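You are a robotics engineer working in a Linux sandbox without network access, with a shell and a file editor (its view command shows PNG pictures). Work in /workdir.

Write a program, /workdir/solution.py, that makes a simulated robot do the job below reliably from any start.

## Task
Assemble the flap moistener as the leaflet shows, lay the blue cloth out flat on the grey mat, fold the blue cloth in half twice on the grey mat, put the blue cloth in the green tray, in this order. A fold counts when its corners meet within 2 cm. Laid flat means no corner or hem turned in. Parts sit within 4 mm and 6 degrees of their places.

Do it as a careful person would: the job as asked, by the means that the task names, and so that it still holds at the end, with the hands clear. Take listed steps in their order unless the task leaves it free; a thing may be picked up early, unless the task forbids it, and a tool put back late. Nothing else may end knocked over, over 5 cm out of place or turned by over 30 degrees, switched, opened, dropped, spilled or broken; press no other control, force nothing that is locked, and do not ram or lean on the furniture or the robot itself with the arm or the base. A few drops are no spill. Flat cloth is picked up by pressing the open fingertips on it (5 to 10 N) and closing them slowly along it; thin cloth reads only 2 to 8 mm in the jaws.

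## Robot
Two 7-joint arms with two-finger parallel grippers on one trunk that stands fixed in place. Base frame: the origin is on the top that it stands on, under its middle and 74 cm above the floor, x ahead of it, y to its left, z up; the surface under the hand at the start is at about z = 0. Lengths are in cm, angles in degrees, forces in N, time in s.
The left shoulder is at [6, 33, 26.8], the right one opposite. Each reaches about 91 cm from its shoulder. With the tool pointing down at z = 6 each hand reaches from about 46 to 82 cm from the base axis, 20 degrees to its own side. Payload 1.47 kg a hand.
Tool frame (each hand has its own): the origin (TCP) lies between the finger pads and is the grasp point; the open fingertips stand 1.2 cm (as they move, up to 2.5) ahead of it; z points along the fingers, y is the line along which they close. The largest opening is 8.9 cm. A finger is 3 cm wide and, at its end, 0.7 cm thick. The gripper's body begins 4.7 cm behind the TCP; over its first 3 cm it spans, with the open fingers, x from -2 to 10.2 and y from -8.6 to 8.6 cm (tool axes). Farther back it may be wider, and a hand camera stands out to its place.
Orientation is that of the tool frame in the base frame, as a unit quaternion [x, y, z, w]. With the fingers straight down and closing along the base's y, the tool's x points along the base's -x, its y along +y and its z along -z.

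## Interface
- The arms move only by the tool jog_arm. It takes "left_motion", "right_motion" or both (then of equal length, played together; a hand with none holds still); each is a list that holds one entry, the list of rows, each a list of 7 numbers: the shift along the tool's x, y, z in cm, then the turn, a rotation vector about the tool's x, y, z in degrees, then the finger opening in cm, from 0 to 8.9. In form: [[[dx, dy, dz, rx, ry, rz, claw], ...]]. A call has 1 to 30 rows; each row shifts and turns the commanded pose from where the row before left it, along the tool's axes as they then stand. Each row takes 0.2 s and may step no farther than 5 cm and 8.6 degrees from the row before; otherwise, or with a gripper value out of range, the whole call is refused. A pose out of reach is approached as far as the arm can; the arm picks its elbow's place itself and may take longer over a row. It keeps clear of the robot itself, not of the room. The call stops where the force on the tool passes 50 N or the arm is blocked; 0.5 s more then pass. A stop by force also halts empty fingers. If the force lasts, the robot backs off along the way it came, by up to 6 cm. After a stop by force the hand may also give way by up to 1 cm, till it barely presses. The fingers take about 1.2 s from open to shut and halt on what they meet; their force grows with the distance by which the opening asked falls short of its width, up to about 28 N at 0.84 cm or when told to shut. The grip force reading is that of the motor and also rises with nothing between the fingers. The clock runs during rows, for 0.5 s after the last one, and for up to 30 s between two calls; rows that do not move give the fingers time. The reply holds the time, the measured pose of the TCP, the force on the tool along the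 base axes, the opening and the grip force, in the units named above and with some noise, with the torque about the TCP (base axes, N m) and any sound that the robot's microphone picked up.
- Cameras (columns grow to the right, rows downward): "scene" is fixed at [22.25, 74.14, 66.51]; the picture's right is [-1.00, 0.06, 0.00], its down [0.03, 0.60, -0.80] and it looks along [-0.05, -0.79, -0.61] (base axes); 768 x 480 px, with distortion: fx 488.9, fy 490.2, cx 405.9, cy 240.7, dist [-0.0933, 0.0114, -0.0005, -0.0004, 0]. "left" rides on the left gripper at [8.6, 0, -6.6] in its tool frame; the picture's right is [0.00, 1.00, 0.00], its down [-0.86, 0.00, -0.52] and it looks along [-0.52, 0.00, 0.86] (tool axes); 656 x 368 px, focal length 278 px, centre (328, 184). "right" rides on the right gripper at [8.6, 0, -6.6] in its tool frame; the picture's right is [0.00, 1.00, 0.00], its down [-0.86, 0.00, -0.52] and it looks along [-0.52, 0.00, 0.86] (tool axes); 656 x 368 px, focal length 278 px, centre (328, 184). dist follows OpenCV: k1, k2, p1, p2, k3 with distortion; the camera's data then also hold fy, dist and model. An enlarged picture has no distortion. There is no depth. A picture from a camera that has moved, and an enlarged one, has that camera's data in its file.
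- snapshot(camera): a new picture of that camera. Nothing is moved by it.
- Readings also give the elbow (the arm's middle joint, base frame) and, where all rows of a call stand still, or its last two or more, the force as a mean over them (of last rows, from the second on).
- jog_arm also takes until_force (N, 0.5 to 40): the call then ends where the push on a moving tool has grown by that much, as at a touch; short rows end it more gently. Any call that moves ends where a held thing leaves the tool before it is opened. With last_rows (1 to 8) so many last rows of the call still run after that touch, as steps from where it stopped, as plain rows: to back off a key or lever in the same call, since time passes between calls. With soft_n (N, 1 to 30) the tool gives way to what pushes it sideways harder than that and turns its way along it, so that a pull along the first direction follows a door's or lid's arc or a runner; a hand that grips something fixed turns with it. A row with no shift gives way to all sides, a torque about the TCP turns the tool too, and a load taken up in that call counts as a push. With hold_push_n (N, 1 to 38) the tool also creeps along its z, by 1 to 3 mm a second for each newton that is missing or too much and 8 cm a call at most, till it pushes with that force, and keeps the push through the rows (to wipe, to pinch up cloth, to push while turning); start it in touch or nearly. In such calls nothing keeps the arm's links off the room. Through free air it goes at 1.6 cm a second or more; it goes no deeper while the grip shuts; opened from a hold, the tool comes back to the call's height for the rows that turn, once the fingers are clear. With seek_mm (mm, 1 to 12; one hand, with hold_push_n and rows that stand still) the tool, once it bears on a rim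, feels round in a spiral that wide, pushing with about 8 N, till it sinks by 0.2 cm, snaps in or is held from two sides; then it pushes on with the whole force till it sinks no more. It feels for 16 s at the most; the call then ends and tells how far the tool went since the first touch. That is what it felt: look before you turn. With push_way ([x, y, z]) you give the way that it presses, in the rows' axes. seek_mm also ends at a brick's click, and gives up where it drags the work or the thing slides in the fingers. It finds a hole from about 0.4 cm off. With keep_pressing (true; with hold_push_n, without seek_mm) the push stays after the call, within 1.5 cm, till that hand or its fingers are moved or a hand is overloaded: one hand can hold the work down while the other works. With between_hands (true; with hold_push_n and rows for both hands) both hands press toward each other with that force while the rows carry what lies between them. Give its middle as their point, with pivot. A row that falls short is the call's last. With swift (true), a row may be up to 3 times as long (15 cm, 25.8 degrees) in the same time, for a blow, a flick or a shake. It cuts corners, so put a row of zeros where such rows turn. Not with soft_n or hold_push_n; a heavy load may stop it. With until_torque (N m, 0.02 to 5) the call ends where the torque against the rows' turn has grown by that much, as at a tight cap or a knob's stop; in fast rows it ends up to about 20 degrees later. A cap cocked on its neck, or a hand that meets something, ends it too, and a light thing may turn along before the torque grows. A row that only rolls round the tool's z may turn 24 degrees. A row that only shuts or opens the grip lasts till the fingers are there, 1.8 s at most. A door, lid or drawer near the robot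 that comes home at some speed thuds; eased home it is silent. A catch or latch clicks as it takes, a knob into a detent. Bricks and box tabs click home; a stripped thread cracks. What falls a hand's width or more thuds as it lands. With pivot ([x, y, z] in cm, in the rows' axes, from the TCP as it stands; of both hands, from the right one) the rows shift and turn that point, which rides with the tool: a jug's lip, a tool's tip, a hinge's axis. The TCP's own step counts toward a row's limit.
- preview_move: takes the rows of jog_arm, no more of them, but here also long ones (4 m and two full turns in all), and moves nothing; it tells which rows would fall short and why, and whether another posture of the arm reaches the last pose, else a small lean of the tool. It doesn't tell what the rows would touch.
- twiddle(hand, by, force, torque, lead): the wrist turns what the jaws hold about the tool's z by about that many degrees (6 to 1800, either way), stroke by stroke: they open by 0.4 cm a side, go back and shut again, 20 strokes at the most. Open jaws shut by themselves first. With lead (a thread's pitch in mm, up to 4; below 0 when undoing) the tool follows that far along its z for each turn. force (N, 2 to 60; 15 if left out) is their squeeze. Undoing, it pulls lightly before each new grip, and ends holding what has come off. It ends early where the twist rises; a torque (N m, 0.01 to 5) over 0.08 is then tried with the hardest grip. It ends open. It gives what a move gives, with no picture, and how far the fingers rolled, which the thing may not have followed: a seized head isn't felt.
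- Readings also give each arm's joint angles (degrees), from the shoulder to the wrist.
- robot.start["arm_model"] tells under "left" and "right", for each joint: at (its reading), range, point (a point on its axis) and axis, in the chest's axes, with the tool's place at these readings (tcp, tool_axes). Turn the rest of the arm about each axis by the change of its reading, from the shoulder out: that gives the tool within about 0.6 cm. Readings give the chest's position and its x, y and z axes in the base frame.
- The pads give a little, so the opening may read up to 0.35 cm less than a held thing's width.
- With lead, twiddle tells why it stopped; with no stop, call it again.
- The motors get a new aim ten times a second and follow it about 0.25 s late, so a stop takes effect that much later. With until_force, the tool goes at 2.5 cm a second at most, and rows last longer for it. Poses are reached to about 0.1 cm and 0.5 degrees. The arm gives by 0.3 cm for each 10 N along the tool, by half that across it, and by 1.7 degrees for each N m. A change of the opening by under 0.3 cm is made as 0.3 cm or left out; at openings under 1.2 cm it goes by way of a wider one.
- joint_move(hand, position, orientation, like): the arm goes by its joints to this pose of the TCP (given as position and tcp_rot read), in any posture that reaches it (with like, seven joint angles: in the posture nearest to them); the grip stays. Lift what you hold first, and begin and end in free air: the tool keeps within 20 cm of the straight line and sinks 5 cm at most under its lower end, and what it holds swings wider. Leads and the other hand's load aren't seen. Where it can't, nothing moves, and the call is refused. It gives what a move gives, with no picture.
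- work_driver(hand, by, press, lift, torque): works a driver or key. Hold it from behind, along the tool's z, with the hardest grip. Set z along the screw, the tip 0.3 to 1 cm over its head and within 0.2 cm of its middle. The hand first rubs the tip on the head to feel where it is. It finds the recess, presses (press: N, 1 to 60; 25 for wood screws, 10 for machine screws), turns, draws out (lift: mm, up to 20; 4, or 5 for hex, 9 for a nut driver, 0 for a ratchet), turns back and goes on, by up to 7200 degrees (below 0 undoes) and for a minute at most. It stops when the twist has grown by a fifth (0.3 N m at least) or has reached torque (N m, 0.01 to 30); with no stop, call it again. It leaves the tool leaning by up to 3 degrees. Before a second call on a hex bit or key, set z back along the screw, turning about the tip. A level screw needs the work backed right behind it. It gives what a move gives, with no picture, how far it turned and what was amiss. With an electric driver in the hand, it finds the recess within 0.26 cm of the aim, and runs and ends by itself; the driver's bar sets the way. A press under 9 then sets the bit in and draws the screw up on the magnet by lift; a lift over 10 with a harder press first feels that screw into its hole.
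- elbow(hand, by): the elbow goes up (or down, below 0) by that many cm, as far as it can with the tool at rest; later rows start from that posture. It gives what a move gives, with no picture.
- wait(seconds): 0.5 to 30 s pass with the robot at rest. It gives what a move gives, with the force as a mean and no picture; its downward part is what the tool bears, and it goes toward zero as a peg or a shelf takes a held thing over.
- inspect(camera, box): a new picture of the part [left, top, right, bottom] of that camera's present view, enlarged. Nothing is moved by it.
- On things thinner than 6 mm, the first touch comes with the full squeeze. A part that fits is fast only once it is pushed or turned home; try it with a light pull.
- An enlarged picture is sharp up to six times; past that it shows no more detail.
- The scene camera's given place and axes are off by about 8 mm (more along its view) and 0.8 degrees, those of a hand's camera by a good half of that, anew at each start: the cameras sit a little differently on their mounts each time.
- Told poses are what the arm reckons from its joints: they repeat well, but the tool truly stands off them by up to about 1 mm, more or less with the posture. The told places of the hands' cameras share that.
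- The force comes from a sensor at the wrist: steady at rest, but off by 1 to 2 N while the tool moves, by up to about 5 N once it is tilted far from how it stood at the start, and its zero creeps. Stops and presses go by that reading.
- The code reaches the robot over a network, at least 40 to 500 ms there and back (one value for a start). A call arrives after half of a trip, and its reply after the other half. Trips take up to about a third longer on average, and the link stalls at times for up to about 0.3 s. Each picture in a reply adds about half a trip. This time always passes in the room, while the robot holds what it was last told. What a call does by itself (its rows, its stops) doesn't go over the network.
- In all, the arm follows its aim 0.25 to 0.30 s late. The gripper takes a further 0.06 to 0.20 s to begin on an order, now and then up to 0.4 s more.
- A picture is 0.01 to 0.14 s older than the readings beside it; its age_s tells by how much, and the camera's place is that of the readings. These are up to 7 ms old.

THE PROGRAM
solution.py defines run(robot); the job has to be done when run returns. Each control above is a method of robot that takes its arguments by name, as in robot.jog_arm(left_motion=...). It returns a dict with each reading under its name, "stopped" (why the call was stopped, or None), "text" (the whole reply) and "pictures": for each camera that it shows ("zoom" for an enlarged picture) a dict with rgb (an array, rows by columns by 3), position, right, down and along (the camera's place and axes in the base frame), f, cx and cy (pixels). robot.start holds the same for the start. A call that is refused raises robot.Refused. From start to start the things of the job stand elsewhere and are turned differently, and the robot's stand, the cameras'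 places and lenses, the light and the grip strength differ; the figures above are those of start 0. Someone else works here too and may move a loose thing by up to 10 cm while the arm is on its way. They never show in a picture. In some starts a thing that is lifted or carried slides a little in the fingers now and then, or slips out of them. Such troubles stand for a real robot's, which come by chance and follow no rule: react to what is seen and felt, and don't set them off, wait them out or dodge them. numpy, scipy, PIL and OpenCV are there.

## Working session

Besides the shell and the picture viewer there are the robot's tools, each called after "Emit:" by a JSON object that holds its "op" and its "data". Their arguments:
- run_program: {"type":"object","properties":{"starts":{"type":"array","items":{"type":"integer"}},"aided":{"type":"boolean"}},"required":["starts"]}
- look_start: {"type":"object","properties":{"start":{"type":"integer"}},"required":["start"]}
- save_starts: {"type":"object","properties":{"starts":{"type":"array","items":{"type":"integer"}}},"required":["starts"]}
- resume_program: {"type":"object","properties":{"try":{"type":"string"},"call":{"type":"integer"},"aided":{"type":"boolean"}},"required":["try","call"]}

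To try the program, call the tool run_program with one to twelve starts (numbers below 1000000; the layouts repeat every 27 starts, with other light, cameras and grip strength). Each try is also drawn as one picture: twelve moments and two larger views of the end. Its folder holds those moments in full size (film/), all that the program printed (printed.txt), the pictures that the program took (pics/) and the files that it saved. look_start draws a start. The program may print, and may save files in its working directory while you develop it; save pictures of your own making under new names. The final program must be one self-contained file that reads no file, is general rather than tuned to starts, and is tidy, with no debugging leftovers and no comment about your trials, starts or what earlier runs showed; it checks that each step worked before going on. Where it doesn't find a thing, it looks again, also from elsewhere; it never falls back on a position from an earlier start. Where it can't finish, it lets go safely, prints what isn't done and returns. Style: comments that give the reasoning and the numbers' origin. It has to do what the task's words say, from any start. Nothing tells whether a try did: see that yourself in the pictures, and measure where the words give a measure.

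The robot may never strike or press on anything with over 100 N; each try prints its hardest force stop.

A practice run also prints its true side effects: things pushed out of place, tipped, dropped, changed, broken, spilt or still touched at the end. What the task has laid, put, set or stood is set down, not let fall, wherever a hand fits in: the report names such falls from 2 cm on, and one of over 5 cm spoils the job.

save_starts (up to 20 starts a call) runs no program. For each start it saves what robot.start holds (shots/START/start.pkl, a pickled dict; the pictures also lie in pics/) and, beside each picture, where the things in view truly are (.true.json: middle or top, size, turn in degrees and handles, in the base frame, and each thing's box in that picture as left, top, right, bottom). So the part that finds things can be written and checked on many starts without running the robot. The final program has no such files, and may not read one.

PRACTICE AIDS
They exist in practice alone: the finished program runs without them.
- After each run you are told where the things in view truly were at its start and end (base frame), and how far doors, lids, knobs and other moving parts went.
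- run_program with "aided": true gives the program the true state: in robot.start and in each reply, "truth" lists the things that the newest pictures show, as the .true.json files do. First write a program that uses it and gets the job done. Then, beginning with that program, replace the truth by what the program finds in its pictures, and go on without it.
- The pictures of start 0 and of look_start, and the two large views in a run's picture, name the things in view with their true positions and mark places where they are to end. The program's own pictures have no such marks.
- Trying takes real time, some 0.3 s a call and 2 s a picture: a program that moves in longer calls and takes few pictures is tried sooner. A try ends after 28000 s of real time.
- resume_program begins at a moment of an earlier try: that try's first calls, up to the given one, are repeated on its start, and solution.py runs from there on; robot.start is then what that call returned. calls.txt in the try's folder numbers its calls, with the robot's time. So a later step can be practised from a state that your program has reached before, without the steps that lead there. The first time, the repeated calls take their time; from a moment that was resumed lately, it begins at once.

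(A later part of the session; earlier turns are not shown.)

```bash
cd /workdir; cat src/j_cloth.py
```

```text
# ---------------------------------------------------------------------------------------------
# Handling the cloth
# ---------------------------------------------------------------------------------------------

CLOTH_HOVER = 9.0        # clear of the crumpled cloth, which stands up to 6.5 high
HOLDING = 0.05           # the jaws read 0.00 when empty, about 0.1 on one layer
FIRM = 0.14              # and 0.16 or more on a tuft, which holds much better
# A pinch is the jaws' opening, how far inside the cloth's edge the inner finger stands, and by
# how many degrees the hand leans outward so that the outer finger bears on the top beside it.
CORNER_PINCH = (3.0, 3.3, 0)


class Grip:
    """A place to pinch. The inner finger stays there while the outer one gathers the cloth.

    Pads that rock get under only the uppermost of several layers.
    """

    def __init__(self, edge, inward, pinch, layers=0, lean=(0.0, 0.0)):
        self.opening, depth, self.dip = pinch
        self.inward, self.xy, self.lean = inward, edge + inward * depth, np.array(lean)
        self.sides, self.layers = (heading(inward) + 90, heading(inward) - 90), layers

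    @classmethod
    def on(cls, corner):
        """A pinch creases the cloth for good, so it takes no more of a corner than it must."""
        return cls(corner.xy + corner.inward * max(corner.cut - 1.0, 0), corner.inward, CORNER_PINCH)

    def spots(self, side):
        """Over the place, and down on it."""
        xy = self.xy - self.inward * self.opening / 2
        return (Spot(xy, CLOTH_HOVER, side, self.opening, self.lean),
                Spot(xy - unit(self.lean) * 0.8, 0, side, self.opening,
                     self.lean - self.inward * self.dip, *[(0,)] * (self.layers > 0)))


class ClothHands:
    """What the hands can do with the cloth: see it, pinch it, lead it and let it go."""

    def __init__(self, rig, mat, centre, screens):
        self.rig, self.mat, self.centre, self.screens = rig, mat, np.array(centre[:2]), screens
        self.arms, self.planner = list(rig.arms.values()), Planner(rig)

    def masked(self, view):
        for thing in self.screens:
            view.hide(thing.corners())
        return view

    def look(self, size=30.0, distance=46.0, level=0.2):
        """The cloth's outline, from as many views as it takes to see all round it."""
        views, outline = [], None
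        for _ in range(4):
            area = Box(self.centre, self.mat[2], size, size, 0).corners()[::2]
            try:
                views.insert(0, self.masked(self.rig.look_down(
                    area, distance, not_from=views[0].pose()[0] if views else None)))
            except Trouble:
                distance = 52.0 if distance < 50 else 38.0
                continue
            outline, whole = trace_cloth(views, self.centre, 36, level)
            if outline is None:
                outline, distance = trace_cloth(views, (28, 0), 72, level)[0], 56.0
            if outline is not None:
                shift, self.centre = dist(outline.centre, self.centre), outline.centre
                if whole and shift < distance / 4:
                    break
        if outline is None:
            raise Trouble("the cloth is not to be seen")
        return outline

    def approach(self, poses):
        """Bring the hands to the first of these stations, and an idle arm out of their way."""
        rig, hovers = self.rig, poses[0]
        for arm in hovers if len(hovers) == 1 else ():
            rig.make_way(rig.other(arm), np.vstack(
                [rig.bulk(arm, arm.posture(*pose[arm][:2])) for pose in poses]))
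        for order in itertools.permutations(hovers):
            try:
                for arm in order:
                    rig.travel(arm, *hovers[arm])
                    arm.busy = True
                return
            except Trouble as trouble:
                last = trouble
                for arm in hovers:
                    arm.busy = False
        raise last

    def touch(self, arm, p):
        self.rig.move(arm, p - 0.8 * UP, step=0.3, until_force=3)

    def still_there(self, arm, outline):
        """Whether the cloth near this hand lies as it was seen: someone may have moved it."""
        view, near = self.masked(self.rig.look(arm)), outline.loop[::3]
        out = -left_of(np.roll(near, -2, axis=0) - np.roll(near, 2, axis=0))
        out *= 1.6 / np.linalg.norm(out, axis=1, keepdims=True)
        inside = (near - out)[np.linalg.norm(near - arm.p[:2], axis=1) < 9]
        outside = (near + out)[np.linalg.norm(near - arm.p[:2], axis=1) < 6]
        right = []
        for points, blue in ((inside, True), (outside, False)):
            pixels = view.project(np.c_[points, np.full(len(points), 0.2)])
            seen = view.sample(navy(view), pixels[None])[0] > CLOTH_BLUE
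            right.append((seen == blue)[view.shows(pixels)])
        self.agreement = [(len(r), np.mean(r) if len(r) else 1) for r in right]
        return all(len(r) < 6 or np.mean(r) > least for r, least in zip(right, (0.4, 0.3)))

    def pinch(self, grips, poses, outline):
        """Go to the first two stations, press the open fingertips on the cloth and close them."""
        rig, downs = self.rig, poses[1]
        self.approach(poses)
        rig.move_both([{arm: (p + 1.5 * UP, r, claw) for arm, (p, r, claw) in downs.items()}])
        for arm in downs:
            self.touch(arm, downs[arm][0])
        if not self.still_there(arm, outline):
            raise Trouble("the cloth has been moved")
        for arm, (p, r, opening) in downs.items():
            inward = at(grips[arm].inward, 0)
            for wider in (0.0, 0.6, 1.2):
                if wider:
                    rig.move(arm, at(p, p[2] + 1.2), claw=opening + wider)
                    rig.move(arm, arm.aim_p + inward * wider)
                    self.touch(arm, p + inward * wider)
                start, half = arm.aim_p, arm.claw / 2
                rig.jog({arm: [(start + inward * half * s, arm.aim_r, 2 * half * (1 - s))
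                               for s in (0, *np.linspace(0, 1, int(6 * half)), 1)]}, hold_push_n=7)
                self.pinched(arm, wider)
                if arm.opening > FIRM:
                    break
            if arm.opening < HOLDING:
                raise Trouble(f"the {arm.name} hand does not catch the cloth")

    def pinched(self, arm, wider):
        pass

    def lead(self, poses, step=3.0):
        """Take the holding hands through these stations."""
        stopped = self.rig.move_both(poses, step)
        if stopped or any(arm.opening < HOLDING for arm in poses[0]):
            raise Trouble(stopped or "the cloth slipped out of the fingers")

    def release(self, arms, away=None):
        """Open these hands and lift them off the cloth, on to the station `away` if one is given."""
        rig = self.rig
        rig.jog({arm: [(arm.aim_p, arm.aim_r, max(arm.claw, 3.0))] for arm in arms})
        for arm in arms:
            arm.busy = False
        stations = [{arm: (arm.aim_p - 4 * arm.aim_r[:, 2], arm.aim_r, arm.claw) for arm in arms}]
        if away is not None:
            stations.append({arm: (*away[arm][:2], arm.claw) for arm in arms})
        try:
            rig.move_both(stations, 4.0)
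        except Trouble:
            pass
        for arm in arms:
            rig.withdraw(arm, 6.0)

    def one_hand(self, ways, floor=-1.5):
        """(arm, poses, index) for the best of these (cost, spots) with either hand, or None."""
        best = (floor, None)
        for index, (cost, spots) in enumerate(ways):
            for arm in self.arms:
                score, poses = self.planner.plan([{arm: spot} for spot in spots], best[0] + cost)
                if poses is not None and score - cost > best[0] and self.planner.passable(poses):
                    best = (score - cost, (arm, poses, index))
        return best[1]

    def stroke(self, edge, inward, depth):
        """Smooth a curled corner: one fingertip holds the cloth `depth` inside it, and the other
        brushes outward over it as the jaws open. False if no hand gets there."""
        narrow = 1.2
        found = self.one_hand([(0, [Spot(edge + inward * (depth - opening / 2), z, side, opening)
                                    for z, opening in ((7, narrow), (0, narrow), (0, FULL_OPEN),
                                                       (7, FULL_OPEN))])
                               for side in (heading(inward) + 90, heading(inward) - 90)])
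        if found is None:
            return False
        arm, poses, _ = found
        self.approach(poses)
        # Leaning by 3 degrees puts the push on the holding finger; else the cloth slides along.
        p, r = poses[1][arm][0], turn(at(left_of(inward), 0), STROKE_LEAN) @ poses[1][arm][1]
        self.rig.move(arm, p + 1.5 * UP, r)
        self.touch(arm, p)
        start, outward = arm.aim_p, r[:, 1] * -np.sign(r[:2, 1] @ inward)
        self.rig.jog({arm: [(start + outward * (opening - narrow) / 2
                             + r[:, 2] * (tip_lead(narrow) - tip_lead(opening)), r, opening)
                            for opening in (narrow, *np.linspace(narrow, FULL_OPEN, 12), FULL_OPEN)]},
                     hold_push_n=4)
        self.release([arm], poses[-1])
        return True

    def slide(self, outline, goal):
        """Slide the flat cloth to (x, y, turn): the open fingertips press on it near the edge
        that leads, so that they draw most of it rather than push it."""
        quad = outline.quad()
        middle, swing = quad.mean(axis=0), wrap(goal[2] - heading(quad[1] - quad[0]), 90)
        onward, ways = unit(goal[:2] - middle), []
        ahead = next(s for s in np.arange(18, -1, -0.5) if s == 0 or min(
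            outline.depth(middle + onward * s + left_of(onward) * aside) for aside in (-5, 5)) > 1.5)
        for back, side in itertools.product((0, 2, 4, 7), (0, 180)):
            ways.append((back / 5, [
                Spot(middle + (goal[:2] - middle) * s + way(heading(onward) + swing * s) * (ahead - back),
                     z, heading(onward) + side + swing * s, FULL_OPEN)
                for s, z in ((0, 7), (0, 0), (1, 0), (1, 7))]))
        found = self.one_hand(ways, -2.0)
        if found is None:
            raise Trouble("no hand can slide the cloth onto the mat")
        arm, poses, _ = found
        self.approach(poses)
        (p, r, _), (end, end_r, _) = poses[1][arm], poses[2][arm]
        self.rig.move(arm, p + 1.5 * UP, r)
        self.touch(arm, p)
        here = (arm.aim_p, arm.aim_r, FULL_OPEN)
        self.rig.jog({arm: [here] + self.rig.line(here, (end + arm.aim_p - p, end_r, FULL_OPEN), 1.0)},
                     hold_push_n=4)
        self.centre = np.array(goal[:2])
        self.release([arm], poses[-1])


STROKE_LEAN = 3.0


class Spreader(ClothHands):
    """Lays the cloth out.

    Hung from one point, its lowest point is a corner. Trailed so over the mat, it shows two
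    opposite corners; drawn taut by those, it lies down as a triangle whose short sides are hems;
    drawn taut by a hem, it lies down flat.
    """

    HELD_IN = CORNER_PINCH[1] / np.sqrt(2)     # a held corner's place, in from each hem

    def ease(self, xy):
        """0 where a hand can come straight down; below that, by how many cm it is hemmed in."""
        point = at(xy, 1)[None]
        return min(0, dist(xy, (0, 0)) - 17, *(dist(xy, arm.base) - 22 for arm in self.arms),
                   *(thing.distance(point)[0] - 7 for thing in self.rig.obstacles.values()))

    def free(self, points):
        """How far cloth that lay on these points would be from things, robot and the top's edge."""
        feet = np.vstack([MAST[:1]] + [arm.shape[:1] for arm in self.arms])
        edge = (points[:, :2] - self.mat[:2]) @ self.rig.obstacles["wall"].normal + EDGE_FROM_MAT
        return min(gap(np.c_[points, 0 * points[:, 0]], feet), edge.min(),
                   *(thing.distance(points).min() - 1 for thing in self.rig.obstacles.values()))

    def on_mat(self, along, across):
        """The point this far from the mat's middle along it, and across it toward the wall."""
        back = self.rig.obstacles["wall"].normal
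        return self.mat[:2] + along * left_of(back) + across * back

    def room_for(self, middle, toward, length, depth):
        marks = np.linspace(-0.5, 0.5, 11)
        cover = np.array([(x * depth, y * length, 0.5) for x in marks for y in marks])
        return self.free(placed(cover, (*middle, toward)))

    def beds(self, by_hem):
        """Places to lay the square or the triangle, best first: (cost, middle, travel heading).

        The hands' next work will be at its corners, so those have to be easy to get at.
        """
        length, depth = (CLOTH_SIDE, CLOTH_SIDE) if by_hem else (38.0, 22.0)
        beds, home = [], self.home
        for u, v, toward in itertools.product(range(-12, 13, 3), range(-9, 19, 3),
                                              range(0, 360, 90 if by_hem else 45)):
            middle, toward = self.on_mat(u, v), self.mat[2] + toward
            ahead, aside = way(toward) * (depth / 2 - 2), way(toward + 90) * (length / 2 - 2)
            corners = [middle + a * ahead + b * aside * (a > 0 or by_hem)
                       for a in (1, -1) for b in (1, -1)]
            if self.room_for(middle, toward, length, depth) > 2.5:
                beds.append((dist(middle, home) / 20 - sum(map(self.ease, corners)) / 3, middle, toward))
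        return sorted(beds, key=lambda bed: bed[0])[:60]

    def abreast(self, middle, across, span, z, cameras, twist=0.0):
        """A station of both hands; `across` is the heading from the right one to the left one.

        With a twist of 45 the jaws close along the diagonals of a cloth that lies to the left
        of that heading.
        """
        return {arm: Spot(middle + sign * way(across) * span / 2, z, across + camera + sign * twist)
                for arm, sign, camera in zip(self.arms, (1, -1), cameras)}

    def laying(self, bed, across, cameras, run_up, span):
        """Stations from hanging to lying. The way follows the curve in which the cloth trails
        over the mat, so that it is drawn a little all the while and its corners straighten."""
        by_hem, toward = span < CLOTH_SIDE, way(bed[2])
        hang = CLOTH_SIDE - self.HELD_IN if by_hem else 22.0
        end = bed[1] + toward * (CLOTH_SIDE / 2 - self.HELD_IN if by_hem else 10)
        twist = 45 * by_hem * np.sign(way(across + 90) @ -toward)
        return [self.abreast(end - toward * back, across, span - 0.4 * share, z, cameras, twist * share)
                for back, z, share in ((hang + run_up, hang + 4, 0), (hang - 3, hang - 4, 0),
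                                       (0.45 * hang, 0.55 * hang, 0.2), (3, 4.5, 0.8), (0, 0.6, 1))]

    def lifting(self, holds, hanging, cameras):
        """Stations from holds {arm: (point, side)} to the station where the cloth hangs."""
        (left, _), (right, _) = (holds[arm] for arm in self.arms)
        high = [hanging[arm].tip for arm in self.arms]
        across, middle = heading(left - right), (left + right)[:2] / 2
        swing, goal = wrap(heading(high[0] - high[1]) - across), (high[0] + high[1])[:2] / 2
        span = min(dist(left, right) - 1.0, dist(*high))
        first = self.abreast(middle, across, span, max(left[2], 12), cameras)
        return [{arm: Spot(spot.tip, spot.tip[2], spot.side + wrap(holds[arm][1] - spot.side) / 2)
                 for arm, spot in first.items()},
                self.abreast((middle + goal) / 2, across + swing / 2, span, max(left[2], 26), cameras),
                self.abreast(goal, across + swing, span, high[0][2], cameras)]

    def best_bed(self, beds, holds, span, inside=0, before=(), floor=-9.0):
        """(score, poses up to hanging, how to lay) for hands that hold the cloth at these places.

        `inside` is 1 if the cloth lies to the left of the way from the right hand to the left.
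        """
        best, plan = (floor, None, None), self.planner.plan
        start = heading(holds[self.arms[0]][0] - holds[self.arms[1]][0])
        choices = [[c for c in (0, 180) if abs(wrap(holds[arm][1] - start - c)) < 100]
                   for arm in self.arms]
        options = []
        for bed, sense, run_up in itertools.product(beds, (90, -90), (8, 4)):
            swing = abs(wrap(bed[2] + sense - start))
            cost = bed[0] + swing / 300 + (8 - run_up) / 10 + self.FLIP * (inside * sense < 0)
            if swing < 125:
                options.append((cost, bed, bed[2] + sense, run_up))
        for cost, bed, across, run_up in sorted(options, key=lambda option: option[0]):
            for cameras in itertools.product(*choices):
                if 2.0 - cost < best[0] + 0.2:
                    return best
                lay = self.laying(bed, across, cameras, run_up, span)
                below = np.linspace(*(at(spot.tip, 3) for spot in lay[0].values()), 9)
                if self.free(below) < 1 or plan(lay[::-1], best[0] + cost + 0.1)[1] is None:
                    continue
                way_up = [*before, *self.lifting(holds, lay[0], cameras)]
                score, poses = plan(way_up + lay, best[0] + cost + 0.1)
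                if poses is not None and self.planner.passable(poses):
                    best = (score - cost, poses[:len(way_up)], (bed, across, cameras, run_up))
        return best

    FLIP = 0.5

    def stretch(self, across):
        """Draw the hands apart until the cloth is taut; returns the span that it then has."""
        left, right = self.arms
        slack = (right.force - left.force)[:2] @ way(across) / 2
        for _ in range(4):
            count = int((39 - dist(left.tips(), right.tips())) / 0.8)
            self.rig.jog({arm: [(arm.aim_p + at(way(across), 0) * sign * 0.4 * (k + 1), arm.aim_r, 0)
                                for k in range(max(count, 1))]
                          for arm, sign in ((left, 1), (right, -1))}, until_force=2.5)
            pull = (right.force - left.force)[:2] @ way(across) / 2 - slack
            if min(left.opening, right.opening) < HOLDING:
                break
            if pull > 0.6:
                # The cloth gives by about 0.8 cm for each newton.
                return dist(left.tips(), right.tips()) - 0.8 * min(pull, 2.0) + 0.2
        raise Trouble("the cloth does not come taut")

    def spread(self, outline, first, last, span):
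        """Take two corners, about this far apart once taut, and lay the cloth from them.

        False if the hands cannot.
        """
        best, beds = (-9.0, None), self.beds(span < CLOTH_SIDE)
        for corners, inside in (((last, first), 1), ((first, last), -1)):
            grips = dict(zip(self.arms, map(Grip.on, corners)))
            for sides in itertools.product(*(grip.sides for grip in grips.values())):
                down = [dict(zip(self.arms, spots)) for spots in zip(
                    *(grip.spots(side) for grip, side in zip(grips.values(), sides)))]
                if self.planner.plan(down)[1] is not None:
                    holds = {arm: (at(grips[arm].xy, 0), side) for arm, side in zip(self.arms, sides)}
                    score, poses, how = self.best_bed(
                        beds, holds, span, inside * (span < CLOTH_SIDE), down, best[0])
                    if poses is not None:
                        best = (score, poses, how, grips)
        if best[1] is None:
            return False
        _, poses, how, grips = best
        self.pinch(grips, poses, outline)
        self.lead(poses[2:], 4.0)
        expected, span = span, self.stretch(how[1])
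        poses = self.planner.plan(self.laying(*how, span))[1]
        if (poses is None or (span < CLOTH_SIDE) != (expected < CLOTH_SIDE)
                or not self.planner.passable(poses)):
            holds = {arm: (arm.tips(), side_of(arm.r)) for arm in self.arms}
            _, way_up, how = self.best_bed(self.beds(span < CLOTH_SIDE), holds, span)
            if way_up is None:
                raise Trouble("the hands have no room to lay the cloth")
            poses = way_up + self.planner.plan(self.laying(*how, span))[1]
        self.lead(poses, 2.0)
        self.centre = how[0][1]
        self.release(self.arms, poses[-3])
        return True

    def trailing(self, arm, tip, side, before=()):
        """(score, poses) for lifting the cloth from there and trailing it, 40 cm long, on the top.

        It is to lie crosswise before the robot, with one end handy for each arm.
        """
        lines, best = [], (-9.0, None)
        for u, v, slant, sense in itertools.product((-8, -4, 0, 4, 8), range(-12, 25, 6),
                                                    (-40, -20, 0, 20, 40), (90, -90)):
            middle, onward = self.on_mat(u, v), way(sense + slant)
            start, end = middle - onward * 21, middle + onward * 19
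            if self.free(np.linspace(at(start, 1), at(end, 1), 9)) > 6:
                lines.append((abs(v) / 25 + abs(u) / 50 + abs(slant) / 80 + dist(tip[:2], start) / 100
                              - (self.ease(start + 3 * onward) + self.ease(end)) / 3, start, onward))
        for cost, start, onward in sorted(lines, key=lambda line: line[0])[:60]:
            for swing in (0, 60, -60):
                if 2.0 - cost - abs(swing) / 200 < best[0] + 0.2:
                    continue
                spots = [*before, Spot(tip, max(tip[2], 14), side),
                         Spot((tip[:2] + start) / 2, max(tip[2], 30), side + swing / 2),
                         *(Spot(start + onward * s, z, side + swing)
                           for s, z in ((0, 39), (14, 28), (28, 14), (38, 4), (40, 1)))]
                score, poses = self.planner.plan([{arm: spot} for spot in spots], best[0] + cost)
                if poses is not None and self.planner.passable(poses):
                    best = max(best, (score - cost - abs(swing) / 200, poses), key=lambda b: b[0])
        return best

    def lay_trail(self, arm, poses):
        self.lead(poses, 3.5)
        self.head = arm.tips()[:2]
        self.centre = (self.head + poses[-5][arm][0][:2]) / 2
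        self.release([arm], poses[-3])

    head = None      # where the cloth was last let go after trailing it

    def trail(self, outline, skip):
        """Take the likeliest of the cloth's own corners, but for the first few, and trail it."""
        def promise(corner):
            if self.head is not None:
                return dist(corner.xy, self.head)
            return (min(*corner.legs, 7) / 7 - corner.oddness()
                    + dist(corner.xy, outline.centre) / 8)

        corners = sorted(outline.corners, key=promise, reverse=True)
        for corner in corners[skip:] + corners[:skip]:
            grip = Grip.on(corner)
            _, poses, arm = max(((*self.trailing(arm, at(grip.xy, 0), side, grip.spots(side)), arm)
                                 for arm in self.arms for side in grip.sides
                                 if self.planner.plan([{arm: s} for s in grip.spots(side)])[1]),
                                key=lambda option: option[0], default=(0, None, None))
            if poses is not None:
                self.pinch({arm: grip}, poses, outline)
                return self.lay_trail(arm, poses[2:])
        raise Trouble("no hand can take the cloth where it lies")

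    def put_down(self):
        """After trouble: let go of the cloth, first trailing it on the top if it hangs."""
        busy = [arm for arm in self.arms if arm.busy]
        high = [arm for arm in busy if arm.opening > HOLDING and arm.claw == 0 and arm.tips()[2] > 6]
        if len(busy) > len(high[:1]):
            self.release([arm for arm in busy if arm not in high[:1]])
        for arm in high[:1]:
            try:
                poses = self.trailing(arm, arm.tips(), side_of(arm.r))[1]
                if poses is not None:
                    self.rig.make_way(self.rig.other(arm), np.vstack(
                        [self.rig.bulk(arm, arm.posture(*pose[arm][:2])) for pose in poses]))
                    return self.lay_trail(arm, poses)
                self.rig.move(arm, at(arm.aim_p, 4), step=2, until_force=5)
            except Trouble:
                pass
            self.release([arm])

    def overhang(self, points):
        """How far these points stand out over the mat's edges."""
        local = (np.asarray(points) - self.mat[:2]) @ turn(UP, self.mat[2])[:2, :2]
        return float((np.abs(local) - np.divide(MAT_SIZE, 2)).max())

    def smooth(self, outline, least):
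        """Stroke the corners of which more than `least` is missing; False if none was stroked."""
        quad, done = outline.quad(), False
        for corner in quad:
            cut, diagonal = -outline.depth(corner), unit(quad.mean(axis=0) - corner)
            # A flap's tip lies mirrored in its crease, and the stroke has to begin beyond it.
            crease = outline.loop[np.linalg.norm(outline.loop - corner, axis=1).argmin()]
            inward = unit(diagonal + unit(crease - corner) * np.clip(cut - 1.5, 0, 2))
            if cut > least:
                done |= self.stroke(corner, inward, max(2 * cut + 3.2, 6.5))
        return done

    def lay_flat(self):
        """Spread the cloth until it lies flat on the mat; returns its outline."""
        widest, stuck, strokes, slides = 0.0, 0, 0, 0
        for attempt in range(ROUNDS):
            try:
                outline = self.look()
                share, quad = outline.area / CLOTH_SIDE ** 2, outline.quad()
                if share > 0.9 and np.abs(sides_of(quad) - CLOTH_SIDE).max() < 1.5:
                    # Open but for its corners. A flat corner shows up to 0.6 short.
                    strokes += 1
                    if strokes < 5 and self.smooth(outline, 0.9 if strokes > 1 else 0.65):
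                        continue
                    if min(map(outline.depth, quad)) > -1.2 and share > 0.97:
                        home = np.r_[self.home, self.mat[2]]
                        if self.overhang(quad) < 1.0 and dist(quad.mean(axis=0), home[:2]) < 1.2 + slides:
                            return outline
                        slides += 1
                        self.slide(outline, home)
                        continue
                widest, stuck = (share, 0) if share > min(widest + 0.05, 0.8) else (widest, stuck + 1)
                ends, strokes, slides = outline.ends(), 0, 0
                if self.head is not None and dist(ends[0].xy, ends[1].xy) > 31:
                    pairs = [(*ends, 34.0)]
                elif self.head is None and share > 0.33 and stuck < 3:
                    pairs = [(a, b, 24.0) for doubt, a, b in outline.hems()[:4] if doubt < 1 + share]
                else:
                    pairs = []
                if any(self.spread(outline, *pair) for pair in pairs):
                    self.head = None
                else:
                    self.trail(outline, attempt // 4 % 2 * (self.head is None))
                    widest, stuck = 0.0, 0
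            except Trouble as trouble:
                print(f"cloth: {trouble}; looking again")
                self.put_down()
        raise Trouble("the cloth does not lie flat")


ROUNDS = 12
```

```bash
cd /workdir; cat src/a_head.py src/b_arm.py src/c_robot.py
```

```text
"""Assemble the flap moistener, lay the blue cloth flat, fold it twice and put it in the tray.

Lengths are in cm, angles in degrees and forces in N, all in the robot's base frame.
"""
import itertools

import cv2
import numpy as np
from scipy import ndimage, optimize
from scipy.spatial.transform import Rotation

UP = np.array([0.0, 0.0, 1.0])
HANDS = ("left", "right")


class Trouble(Exception):
    """A step did not go as planned; the caller looks again and tries anew, or gives up."""


# ---------------------------------------------------------------------------------------------
# Small geometry
# ---------------------------------------------------------------------------------------------

def unit(v):
    v = np.asarray(v, float)
    return v / max(np.linalg.norm(v), 1e-9)


def dist(a, b):
    return float(np.linalg.norm(np.asarray(a, float) - np.asarray(b, float)))


def wrap(angle, period=360.0):
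    return (angle + period / 2) % period - period / 2


def heading(v):
    return float(np.degrees(np.arctan2(v[1], v[0])))


def way(angle):
    """The level unit vector with this heading."""
    return np.array([np.cos(np.radians(angle)), np.sin(np.radians(angle))])


def at(xy, z):
    return np.array([xy[0], xy[1], z], float)


def turn(axis, angle):
    """The matrix of a turn about a unit axis."""
    x, y, z = axis
    k = np.array([[0, -z, y], [z, 0, -x], [-y, x, 0]])
    angle = np.radians(angle)
    return np.eye(3) + np.sin(angle) * k + (1 - np.cos(angle)) * k @ k


def rotvec(matrix):
    return Rotation.from_matrix(matrix).as_rotvec(degrees=True)


def from_rotvec(vector):
    return Rotation.from_rotvec(vector, degrees=True).as_matrix()


def hand_down(side, pitch=0.0, roll=0.0):
    """Tool axes with the fingers down and the hand's camera standing out toward heading `side`.

    A positive pitch swings the fingertips toward the camera's side, a positive roll swings
    them toward the tool's -y.
    """
    flip = np.diag([1.0, -1.0, -1.0])
    return turn(UP, side) @ flip @ turn((0, 1, 0), pitch) @ turn((1, 0, 0), roll)


def side_of(r):
    """The heading toward which the camera of a hand with these axes stands out."""
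    return heading(r[:2, 0] + np.array([-r[1, 1], r[0, 1]]))


class Box:
    """An upright box that the arms keep away from."""

    def __init__(self, xy, yaw, length, width, top, bottom=0.0):
        self.centre = at(xy, (top + bottom) / 2)
        self.axes = turn(UP, yaw)
        self.half = np.array([length, width, top - bottom]) / 2

    def distance(self, points):
        d = np.abs((points - self.centre) @ self.axes) - self.half
        return np.linalg.norm(np.maximum(d, 0), axis=1) + np.minimum(d.max(axis=1), 0)

    def corners(self):
        signs = np.array(list(itertools.product((-1, 1), repeat=3)))
        return self.centre + (signs * self.half) @ self.axes.T


class Wall:
    """The half space beyond an upright plane."""

    def __init__(self, xy, normal):
        self.xy, self.normal = np.asarray(xy, float), unit(normal)

    def distance(self, points):
        return (self.xy - points[:, :2]) @ self.normal


class Board(Box):
    """A box whose front (its own -y side) leans back from the foot: the leaflet on its stand."""

    LEAN = 29.6      # measured on the leaflet's print

    def distance(self, points):
        local = (points - self.centre) @ self.axes + self.half
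        front = local[:, 2] * np.sin(np.radians(self.LEAN)) - local[:, 1] * np.cos(
            np.radians(self.LEAN))
        return np.maximum(super().distance(points), front)


# ---------------------------------------------------------------------------------------------
# The arms: kinematics, clearance and paths
# ---------------------------------------------------------------------------------------------

FULL_OPEN = 8.9
CAMERA_AT = np.array([8.6, 0.0, -6.6])     # the hand's camera in tool axes, from the data sheet
CAMERA_LEAN = 31.2                         # it looks this far across the tool's z

# Capsules (link, from, to, radius) round the right arm stretched upward, from the foot of its
# first axis, fitted to its outline in the scene camera. The left arm is its mirror image.
LINK_SHAPES = [
    (0, (0, 0, 2), (0, 0, 16), 5.4), (1, (0, 0, 16), (0, 0, 27), 5.0),
    (2, (0, 0, 27), (0, 6.5, 27), 4.8), (2, (0, 6.5, 27), (0, 6.5, 37), 4.6),
    (2, (0, 6.5, 37), (0, 0, 41), 4.6), (3, (0, 0, 41), (0, 0, 50), 4.6),
    (3, (0, 0, 50), (5, 0, 56), 4.6), (4, (5, 0, 56), (5, -8, 56), 4.6),
    (4, (5, -8, 56), (-2.5, -7, 65), 4.4), (4, (-2.5, -7, 65), (-2.5, 0, 68), 4.4),
    (5, (-2.5, 0, 68), (-2.5, 0, 76), 4.2), (5, (-2.5, 0, 76), (-2.5, -6, 84), 3.2),
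    (5, (-2.5, -6, 84), (-2.5, -6, 90), 3.4), (6, (-2.5, -2, 90), (-2.5, 2, 90), 4.2),
    (6, (-2.5, 0, 90), (-10, 0, 90), 4.2), (6, (-10, 0, 90), (-10, 0, 101), 4.2)]
# The camera mast between the arms: its foot, its bracket and its pole, measured likewise.
MAST_SHAPES = [((0, 0, 0), (0, 0, 6), 6.0), ((-8, 0, 11.5), (3.5, 0, 11.5), 3.8),
               ((-1, 0, 14), (-18, 0, 80), 2.6)]


def beads(a, b, radius):
    """A capsule as a row of spheres (x, y, z, radius)."""
    count = int(np.ceil(dist(a, b) / radius)) + 1
    return np.c_[np.linspace(a, b, count), np.full(count, radius)]


def gap(a, b):
    """The least distance between two sets of spheres."""
    d = np.linalg.norm(a[:, None, :3] - b[None, :, :3], axis=2)
    return float((d - a[:, None, 3] - b[None, :, 3]).min())


MAST = np.vstack([beads(*shape) for shape in MAST_SHAPES])


def tip_lead(opening):
    """How far the fingertips stand ahead of the TCP.

    The fingers ride on 5.5 cm links: 1.2 cm when open, 2.5 cm at most, as touching the top
    confirms.
    """
    return 5.5 * np.sqrt(1 - ((opening - 1.807) / 11) ** 2) - 3.004


def hand_shape(opening):
    """Spheres round the gripper in tool axes: the fingers, and the rest with the camera.

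    Measured with the other hand's camera: a pad is 4 cm long, a backing doubles its thickness
    from 0.9 cm behind the tip on, and then the links bow outward.
    """
    tip, half = tip_lead(opening), opening / 2
    fingers = [(x, s * (half + 0.36), tip - back, 0.38) for s in (-1, 1)
               for x in (-1.15, 0, 1.15) for back in (0.38, 2.0, 3.6)]
    fingers += [(0, s * (half + 0.7), tip - back, 0.75) for s in (-1, 1) for back in (1.5, 3.0)]
    rest = [(0, s * y, z, r) for s in (-1, 1) for y, z, r in (
        (half + 1.0, tip - 5.0, 1.1), (half + 2.7, tip - 6.2, 1.0),
        (4.1 + 0.38 * opening, -4.4 - 0.28 * opening, 1.2), (3, -6.9, 2.4), (2, -9.5, 3.8))]
    rest += [(0, 0, -6.9, 2.4), (0, 0, -13, 4.0), (-4.5, 0, -10, 2.6), (8.4, 0, -6.9, 2.2),
             (5.5, 0, -9.5, 1.6)]
    return np.array(fingers), np.array(rest)


def finger_outlines(opening):
    """The corners of the pads, backings and links of both fingers, in tool axes."""
    tip, half = tip_lead(opening), opening / 2
    pieces = ((1.6, ((-0.1, -0.1), (0.85, -0.1), (-0.1, 4.2), (0.85, 4.2))),
              (0.95, ((0.5, 0.8), (1.55, 0.8), (0.5, 4.2), (1.55, 4.2))),
              (1.6, ((0.1, 3.9), (2.0, 3.9), (4.8, 6.3), (-1.0, 6.3))))
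    return [np.array([(x, side * (half + out), tip - back) for x in (-width, width)
                      for out, back in profile]) for side in (-1, 1) for width, profile in pieces]


class Arm:
    """One arm's model and its present state."""

    def __init__(self, name, start):
        self.name = name
        model, chest = start["arm_model"][name], np.array(start["chest position"])
        self.limits = np.array(model["range"])
        # Refer the told model to the posture with all joints at zero.
        self.points = np.array(model["point"]) + chest
        self.axes = np.array([unit(a) for a in model["axis"]])
        self.tcp = np.array(model["tcp"]) + chest
        self.tool = Rotation.from_matrix(np.array(model["tool_axes"]).T).as_matrix()
        self.tcp, self.tool, self.points, self.axes, _ = self.chain(-np.array(model["at"]))
        self.base = self.points[0, :2]
        self.mirror = np.sign(self.axes[0, 2])
        foot, flip = at(self.base, 0), np.array([1, self.mirror, 1])
        shapes = [(link, beads(foot + flip * a, foot + flip * b, r))
                  for link, a, b, r in LINK_SHAPES]
        self.link_of = np.concatenate([np.full(len(s), link) for link, s in shapes])
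        self.shape = np.vstack([s for _, s in shapes])
        self.mount = np.zeros(6)
        self.busy = False
        self.read(start)
        self.aim_p, self.aim_r, self.claw = self.p, self.r, FULL_OPEN
        picture = start["pictures"][name]
        self.focal, self.frame = picture["f"], np.array(np.shape(picture["rgb"])[1::-1])

    def read(self, reply):
        name = self.name
        self.p = np.array(reply[name + "_position"])
        self.r = Rotation.from_quat(reply[name + "_tcp_rot"]).as_matrix()
        self.q = np.array(reply[name + "_joint angles"])
        self.force = np.array(reply[name + "_wrist_force"])
        self.opening = reply[name + "_opening"]

    def tips(self):
        return self.p + self.r[:, 2] * tip_lead(self.opening)

    def frame_round(self, points):
        """The box of the camera's picture, in its own proportions, that holds these points."""
        local = ((points - self.p) @ self.r - CAMERA_AT) @ turn((0, 1, 0), -CAMERA_LEAN)
        pixels = np.c_[local[:, 1], -local[:, 0]] / local[:, 2:] * self.focal + self.frame / 2
        low, high = np.clip(pixels.min(axis=0) - 12, 0, None), pixels.max(axis=0) + 12
        size = self.frame * np.clip(((high - low) / self.frame).max(), 0.4, 1)
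        corner = np.clip((low + high - size) / 2, 0, self.frame - size)
        return [int(v) for v in (*corner, *(corner + size))]

    def chain(self, q):
        """The tool's pose, the joints' points and axes, and each link's motion from zero."""
        r, t, points, axes, links = np.eye(3), np.zeros(3), [], [], []
        for point, axis, angle in zip(self.points, self.axes, q):
            links.append((r, t))
            points.append(r @ point + t)
            axes.append(r @ axis)
            r = r @ turn(axis, angle)
            t = points[-1] - r @ point
        return r @ self.tcp + t, r @ self.tool, np.array(points), np.array(axes), links

    def follow(self, p, r, q):
        """Joint angles near q for this pose, with joint 3 (the elbow's swing) kept; or None."""
        q, free = np.array(q, float), [0, 1, 3, 4, 5, 6]
        for _ in range(40):
            now_p, now_r, points, axes, _ = self.chain(q)
            miss = np.r_[(p - now_p) / 30, np.radians(rotvec(r @ now_r.T))]
            if np.abs(miss).max() < 2e-3:
                inside = (q > self.limits[:, 0] + 3) & (q < self.limits[:, 1] - 1.5)
                return q if inside.all() else None
            jac = np.r_[np.cross(axes, now_p - points).T / 30, axes.T][:, free]
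            step = jac.T @ np.linalg.solve(jac @ jac.T + 1e-3 * np.eye(6), miss)
            q[free] += np.degrees(step * min(1, 0.5 / np.abs(step).max()))
        return None

    def posture(self, p, r, swing=0.0):
        """The elbow-up posture for this pose, or None. Joint 7 is 0 with the camera outward."""
        wrist = p - 24.7 * r[:, 2]
        outward = heading(wrist[:2] - self.base)
        q = [self.mirror * outward - swing, 0, swing, 110, 0, 70,
             np.clip(self.mirror * wrap(outward - side_of(r)), -165, 165)]
        return self.follow(np.asarray(p, float), r, q)

    def spheres(self, q, opening):
        """The links, the gripper's body and the fingers as spheres in the base frame."""
        p, r, _, _, links = self.chain(q)
        arm = self.shape.copy()
        for index, (link_r, link_t) in enumerate(links):
            own = self.link_of == index
            arm[own, :3] = arm[own, :3] @ link_r.T + link_t
        fingers, body = hand_shape(opening)
        for part in (fingers, body):
            part[:, :3] = part[:, :3] @ r.T + p
        return arm, body, fingers


class Rig:
    """Both arms, with what is known of the things round them."""

    def __init__(self, robot):
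        self.robot = robot
        self.arms = {name: Arm(name, robot.start) for name in HANDS}
        self.obstacles = {}

    def other(self, arm):
        return self.arms["left" if arm.name == "right" else "right"]

    # ---- clearance ----

    def clearance(self, arm, q, opening, skip=(), other=None, load=None):
        """The least gap of the arm in posture q to the room, the mast, itself and `other`.

        `other` holds the other arm's spheres and `load` those of a held thing, in tool axes.
        Gaps to the robot count 1 cm less, as its own guard keeps about that margin.
        """
        if q is None:
            return -99.0
        links, body, fingers = arm.spheres(q, opening)
        hand = np.vstack([body, fingers])
        if load is not None:
            p, r = arm.chain(q)[:2]
            hand = np.vstack([hand, np.c_[load[:, :3] @ r.T + p, load[:, 3]]])
        moving = np.vstack([links[arm.link_of >= 2], hand])
        least = min(gap(moving, MAST), gap(hand, links[arm.link_of <= 3]),
                    gap(links[arm.link_of == 6], links[arm.link_of <= 2]) + 1.0) - 1.0
        if other is not None:
            least = min(least, gap(moving, other) - 1.0)
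        least = min(least, float((body[:, 2] - body[:, 3]).min()) + 1.0)
        for name, thing in self.obstacles.items():
            if name not in skip:
                least = min(least, float((thing.distance(moving[:, :3]) - moving[:, 3]).min()))
        return least

    def bulk(self, arm, q=None, opening=None):
        """All of an arm's spheres, as it stands or in posture q, for the other arm to keep off.

        The guard stops an arm about 1.4 cm sooner before the other's base and shoulder.
        """
        links, body, fingers = arm.spheres(arm.q if q is None else q,
                                           arm.claw if opening is None else opening)
        links[arm.link_of <= 2, 3] += 1.4
        return np.vstack([links, body, fingers])

    def trunk(self, arm):
        """The part of bulk() that stays where it is in any posture."""
        return arm.shape[arm.link_of <= 1] + (0, 0, 0, 1.4)

    def best_posture(self, arm, p, r, opening, skip=(), other=None, enough=2.5):
        """(clearance, posture) for a pose; the elbow swings aside only where that gains room."""
        best = (-99.0, None)
        for swing in (0, 30, -30, 55, -55):
            q = arm.posture(p, r, swing)
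            room = self.clearance(arm, q, opening, skip, other)
            room = min(room, enough) - abs(swing) / 40 if swing else room
            if room > best[0]:
                best = (room, q)
            if best[0] >= enough - abs(swing) / 40 or (q is None and dist(p[:2], arm.base) > 30):
                break
        return best

    # ---- calls ----

    def take(self, reply):
        for arm in self.arms.values():
            arm.read(reply)
        return reply

    def jog(self, paths, **options):
        """Lead one or both hands through {arm: [(position, axes, opening), ...]}.

        Returns why the robot stopped, or None; raises Trouble where an arm fell short.
        """
        count = max(len(path) for path in paths.values())
        for first in range(0, count, 30):
            motions = {}
            for arm, path in paths.items():
                rows = []
                for index in range(first, min(first + 30, count)):
                    p, r, claw = path[min(index, len(path) - 1)]
                    rows.append([*(arm.aim_r.T @ (p - arm.aim_p)).tolist(),
                                 *rotvec(arm.aim_r.T @ r).tolist(), float(claw)])
                    arm.aim_p, arm.aim_r, arm.claw = p, r, claw
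                motions[arm.name + "_motion"] = [rows]
            reply = self.take(self.robot.jog_arm(**motions, **options))
            short = "out of reach" in reply["text"]
            for arm in paths:
                astray = dist(arm.aim_p, arm.p) > 0.7
                if short or astray or reply["stopped"] or "hold_push_n" in options:
                    arm.aim_p, arm.aim_r = arm.p, arm.r
            if reply["stopped"]:
                return reply["stopped"]
            if short and any(dist(arm.p, path[min(first + 29, len(path) - 1)][0]) > 0.7
                             for arm, path in paths.items()):
                raise Trouble("an arm cannot reach its aim")
        return None

    @staticmethod
    def line(start, end, step=4.0, count=None):
        """Poses along the straight way between two (position, axes, opening)."""
        (p0, r0, c0), (p1, r1, c1) = start, end
        swing = rotvec(r0.T @ r1)
        count = count or int(max(1, np.ceil(dist(p0, p1) / step),
                                 np.ceil(np.linalg.norm(swing) / 8.0)))
        return [(p0 + (np.asarray(p1) - p0) * s, r0 @ from_rotvec(swing * s), c0 + (c1 - c0) * s)
                for s in np.arange(1, count + 1) / count]

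    def move(self, arm, p=None, r=None, claw=None, step=4.0, **options):
        """Go straight to a pose; what is left out stays as it is."""
        claw = arm.claw if claw is None else claw
        end = (arm.aim_p if p is None else np.asarray(p, float),
               arm.aim_r if r is None else r, claw)
        return self.jog({arm: self.line((arm.aim_p, arm.aim_r, claw), end, step)}, **options)

    def move_both(self, stations, step=3.0, **options):
        """Lead hands in step through stations, each {arm: (position, axes, opening)}."""
        now = {arm: (arm.aim_p, arm.aim_r, arm.claw) for arm in stations[0]}
        paths = {arm: [] for arm in now}
        for station in stations:
            count = max(len(self.line(now[arm], station[arm], step)) for arm in now)
            for arm in now:
                paths[arm] += self.line(now[arm], station[arm], count=count)
            now = station
        return self.jog(paths, **options)

    def settle(self, arm, p, r, within=0.03):
        """Trim the pose until the joints report it: a plain move may end 1 mm and 0.5 deg off."""
        for _ in range(3):
            if dist(arm.p, p) < within and np.linalg.norm(rotvec(arm.r.T @ r)) < 0.3:
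                break
            arm.aim_p, arm.aim_r = arm.p, arm.r
            self.move(arm, p, r)

    def repose(self, arm, q):
        """Bring the arm into posture q by its joints."""
        p, r = arm.chain(q)[:2]
        try:
            self.take(self.robot.joint_move(
                hand=arm.name, position=p.tolist(), like=q.tolist(),
                orientation=Rotation.from_matrix(r).as_quat().tolist()))
        except self.robot.Refused as refusal:
            raise Trouble(f"the {arm.name} arm cannot change its posture: {refusal}") from None
        arm.aim_p, arm.aim_r = (p, r) if dist(p, arm.p) < 0.5 else (arm.p, arm.r)

    # ---- ways through the room ----

    def sweep(self, arm, q0, q1):
        """Postures from q0 to q1, so close together that each is one row from the last."""
        count = 1
        while True:
            qs = np.linspace(q0, q1, count + 1)
            poses = [arm.chain(q)[:2] for q in qs]
            worst = max(max(dist(a[0], b[0]) / 4.2, np.linalg.norm(rotvec(a[1].T @ b[1])) / 7.8)
                        for a, b in zip(poses, poses[1:]))
            if worst <= 1:
                return list(qs[1:])
            count = max(count + 1, int(count * worst))

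    def climb(self, arm, q, height, drift):
        """Postures that take the tool up to this height, or None.

        Close to the robot it also drifts forward, out from under the shoulders.
        """
        p, r = arm.chain(q)[:2]
        top, qs = at(p[:2] + (drift * (p[0] < 22), 0), max(height, p[2])), [q]
        if dist(p, top) > 0.2:
            for point in np.linspace(p, top, int(np.ceil(dist(p, top) / 4)) + 1)[1:]:
                qs.append(arm.follow(point, r, qs[-1]))
                if qs[-1] is None:
                    return None
        return qs

    def route(self, arm, goal, opening, other, skip=(), load=None):
        """Postures of the lowest safe way, up, across by the joints and down; or None."""
        def room(q):
            return self.clearance(arm, q, opening, skip, other, load)

        start = arm.follow(arm.aim_p, arm.aim_r, arm.q)
        start = arm.q if start is None else start
        # Close to its ends the way may be as tight as they are.
        at_start, at_goal = min(room(start) - 0.5, 2.0), min(room(goal) - 0.5, 2.0)
        low = min(arm.p[2], arm.chain(goal)[0][2])
        best, heights = (-1.2, None), [h for h in (7, 9, 11, 14, 18, 24, 31, 38, 45) if h > low + 1]
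        for drift, height in itertools.product((0, 12), [low] + heights):
            rise, fall = (self.climb(arm, q, height, drift) for q in (start, goal))
            if rise is None or fall is None:
                continue
            upright = min(min(map(room, rise)) - at_start, min(map(room, fall)) - at_goal)
            for across in self.crossings(arm, rise[-1], fall[-1]):
                if min(arm.chain(q)[0][2] for q in across) < min(height - 1.0, 14):
                    continue
                spare = min(upright, min(map(room, across)) - max(min(at_start, at_goal), 1.0))
                if spare > best[0]:
                    best = (spare, rise[1:] + across + fall[-2::-1])
                if spare >= 0:
                    return best[1]
        return best[1]

    def crossings(self, arm, q0, q1):
        """Ways between two postures: direct, then bowed outward round the mast or the base."""
        middle = (q0 + q1) / 2
        p, r = arm.chain(middle)[:2]
        p[2] = max(p[2], min(arm.chain(q)[0][2] for q in (q0, q1)))
        out = at(unit(p[:2] - arm.base), 0)
        for shift in (0 * out, 6 * out, -6 * out, 12 * out, np.array([12.0, 0, 0])):
            via = arm.follow(p + shift, r, middle)
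            if via is not None:
                yield self.sweep(arm, q0, via) + self.sweep(arm, via, q1)

    def fixed_bulk(self, arm):
        """The spheres of an arm that others must go round: an idle arm makes way but its base."""
        return self.bulk(arm) if arm.busy else self.trunk(arm)

    def make_way(self, arm, spheres):
        """Swing an idle arm aside, unless it is well clear of these spheres already."""
        def aside(q, enough):
            """The shoulder cannot get far, but its bulge can be turned away."""
            _, shoulder, rest = np.split(self.bulk(arm, q), np.searchsorted(arm.link_of, (2, 3)))
            return min(gap(rest, spheres), enough) + 3 * min(gap(shoulder[1:], spheres) - 2.5, 0)

        if arm.busy or aside(arm.q, 8) == 8:
            return
        other, parks = self.bulk(self.other(arm)), []
        for bearing, radius in itertools.product(range(-135, 136, 15), (30, 40)):
            pose = at(arm.base + radius * way(bearing), 36), hand_down(bearing)
            q = arm.posture(*pose)
            if self.clearance(arm, q, FULL_OPEN, (), other) > 3:
                parks.append((aside(q, 12) - np.abs(q - arm.q)[:4].max() / 30, q, pose))
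        for _, q, pose in sorted(parks, key=lambda park: -park[0])[:6]:
            postures = self.route(arm, q, arm.opening, other)
            if postures is not None:
                return self.drive(arm, postures, (*pose, arm.claw))
        raise Trouble(f"the {arm.name} arm cannot make way")

    def travel(self, arm, p, r, claw=None, skip=(), load=None, also_clear=None):
        """Take the hand to a pose anywhere, round the known obstacles and the other arm."""
        claw = arm.claw if claw is None else claw
        p, widest, other = np.asarray(p, float), max(claw, arm.opening), self.other(arm)
        goal = self.best_posture(arm, p, r, claw, skip, self.fixed_bulk(other))[1]
        postures = None if goal is None else self.route(
            arm, goal, widest, self.fixed_bulk(other), skip, load)
        if postures is not None and not other.busy:
            swept = [self.bulk(arm, q, widest) for q in postures[::-2]]
            self.make_way(other, np.vstack(swept + ([] if also_clear is None else [also_clear])))
            postures = self.route(arm, goal, widest, self.bulk(other), skip, load)
        if postures is None:
            raise Trouble(f"the {arm.name} arm has no free way to {np.round(p)}")
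        self.drive(arm, postures, (p, r, claw))

    def drive(self, arm, postures, end):
        path = [(*arm.chain(q)[:2], end[2]) for q in postures[:-1]] + [end]
        path = [pose for a, b in zip([(arm.aim_p, arm.aim_r, end[2])] + path, path)
                for pose in self.line(a, b, 4.8)]
        stopped = self.jog({arm: path})
        if stopped:
            raise Trouble(stopped)
        # The robot picks the elbow's place itself; bring it back where it has wandered.
        if abs(arm.q[2] - postures[-1][2]) > 28 and arm.p[2] > 12 and not arm.busy:
            try:
                self.repose(arm, postures[-1])
            except Trouble:
                pass

    def withdraw(self, arm, height=12.0):
        """Take a hand up and out of a tight place, by short steps toward more room."""
        other = self.bulk(self.other(arm))
        steps = [3 * UP] + [at(way(angle) * 3, rise) for rise in (3, 0) for angle in range(0, 360, 45)]

        def room(p):
            return min(self.clearance(arm, arm.follow(p, arm.r, arm.q), arm.claw, (), other), 2.0)

        for _ in range(10):
            if arm.p[2] > height and room(arm.p) > 1:
                return
            step = max(steps, key=lambda step: room(arm.p + step) + step[2] / 5)
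            try:
                self.move(arm, arm.p + step, arm.r, until_force=8)
            except Trouble:
                steps = [other_step for other_step in steps if other_step is not step]

    # ---- looking ----

    def look(self, arm, points=None):
        """A view from this hand's camera; enlarged to these points, if any are given."""
        if points is None:
            picture = self.robot.snapshot(camera=arm.name)["pictures"][arm.name]
        else:
            box = arm.frame_round(points)
            picture = self.robot.inspect(camera=arm.name, box=box)["pictures"]["zoom"]
        own, other = arm.spheres(arm.q, arm.opening)[0][arm.link_of <= 4], self.other(arm)
        view = View(picture, arm, np.vstack([MAST, own, *other.spheres(other.q, other.opening)]))
        if "leaflet" in self.obstacles:
            hide_leaflet(view, self.obstacles["leaflet"])
        return view

    def look_down(self, points, distance, enlarge=False, not_from=None):
        """Take an idle hand to where its camera shows these points well, and return its view."""
        middle, options = np.mean(points, axis=0), []
        for arm in [arm for arm in self.arms.values() if not arm.busy]:
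            other = self.fixed_bulk(self.other(arm))
            for side, tilt in itertools.product(range(0, 360, 30), (0, 12, 24)):
                # The fingers fill the foot of the picture, so the points go 7 degrees higher up.
                r = hand_down(side, CAMERA_LEAN - 7 - tilt)
                eye = middle - distance * (r @ turn((0, 1, 0), 7 - CAMERA_LEAN))[:, 2]
                p = eye - r @ CAMERA_AT
                q = arm.posture(p, r)
                room = self.clearance(arm, q, FULL_OPEN, (), other)
                if room < 1.5 or (not_from is not None and dist(eye, not_from) < distance / 4):
                    continue
                sight = np.vstack([beads(eye + (x - eye) * 0.3, x + UP * 2, 1.5) for x in points])
                robot = np.vstack([MAST, other, self.bulk(arm, q)[:np.sum(arm.link_of <= 4)]])
                score = (min(room, 3) + min(gap(sight, robot), 0) - tilt / 20
                         - np.abs(q - arm.q).max() / 80 - max(abs(q[6]) - 110, 0) / 30)
                options.append((score, arm, p, r, sight))
        for _, arm, p, r, sight in sorted(options, key=lambda option: -option[0])[:4]:
            try:
                self.travel(arm, p, r, FULL_OPEN, also_clear=sight)
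                return self.look(arm, points if enlarge else None)
            except Trouble:
                continue
        raise Trouble(f"no hand gets a view of {np.round(middle)}")
```

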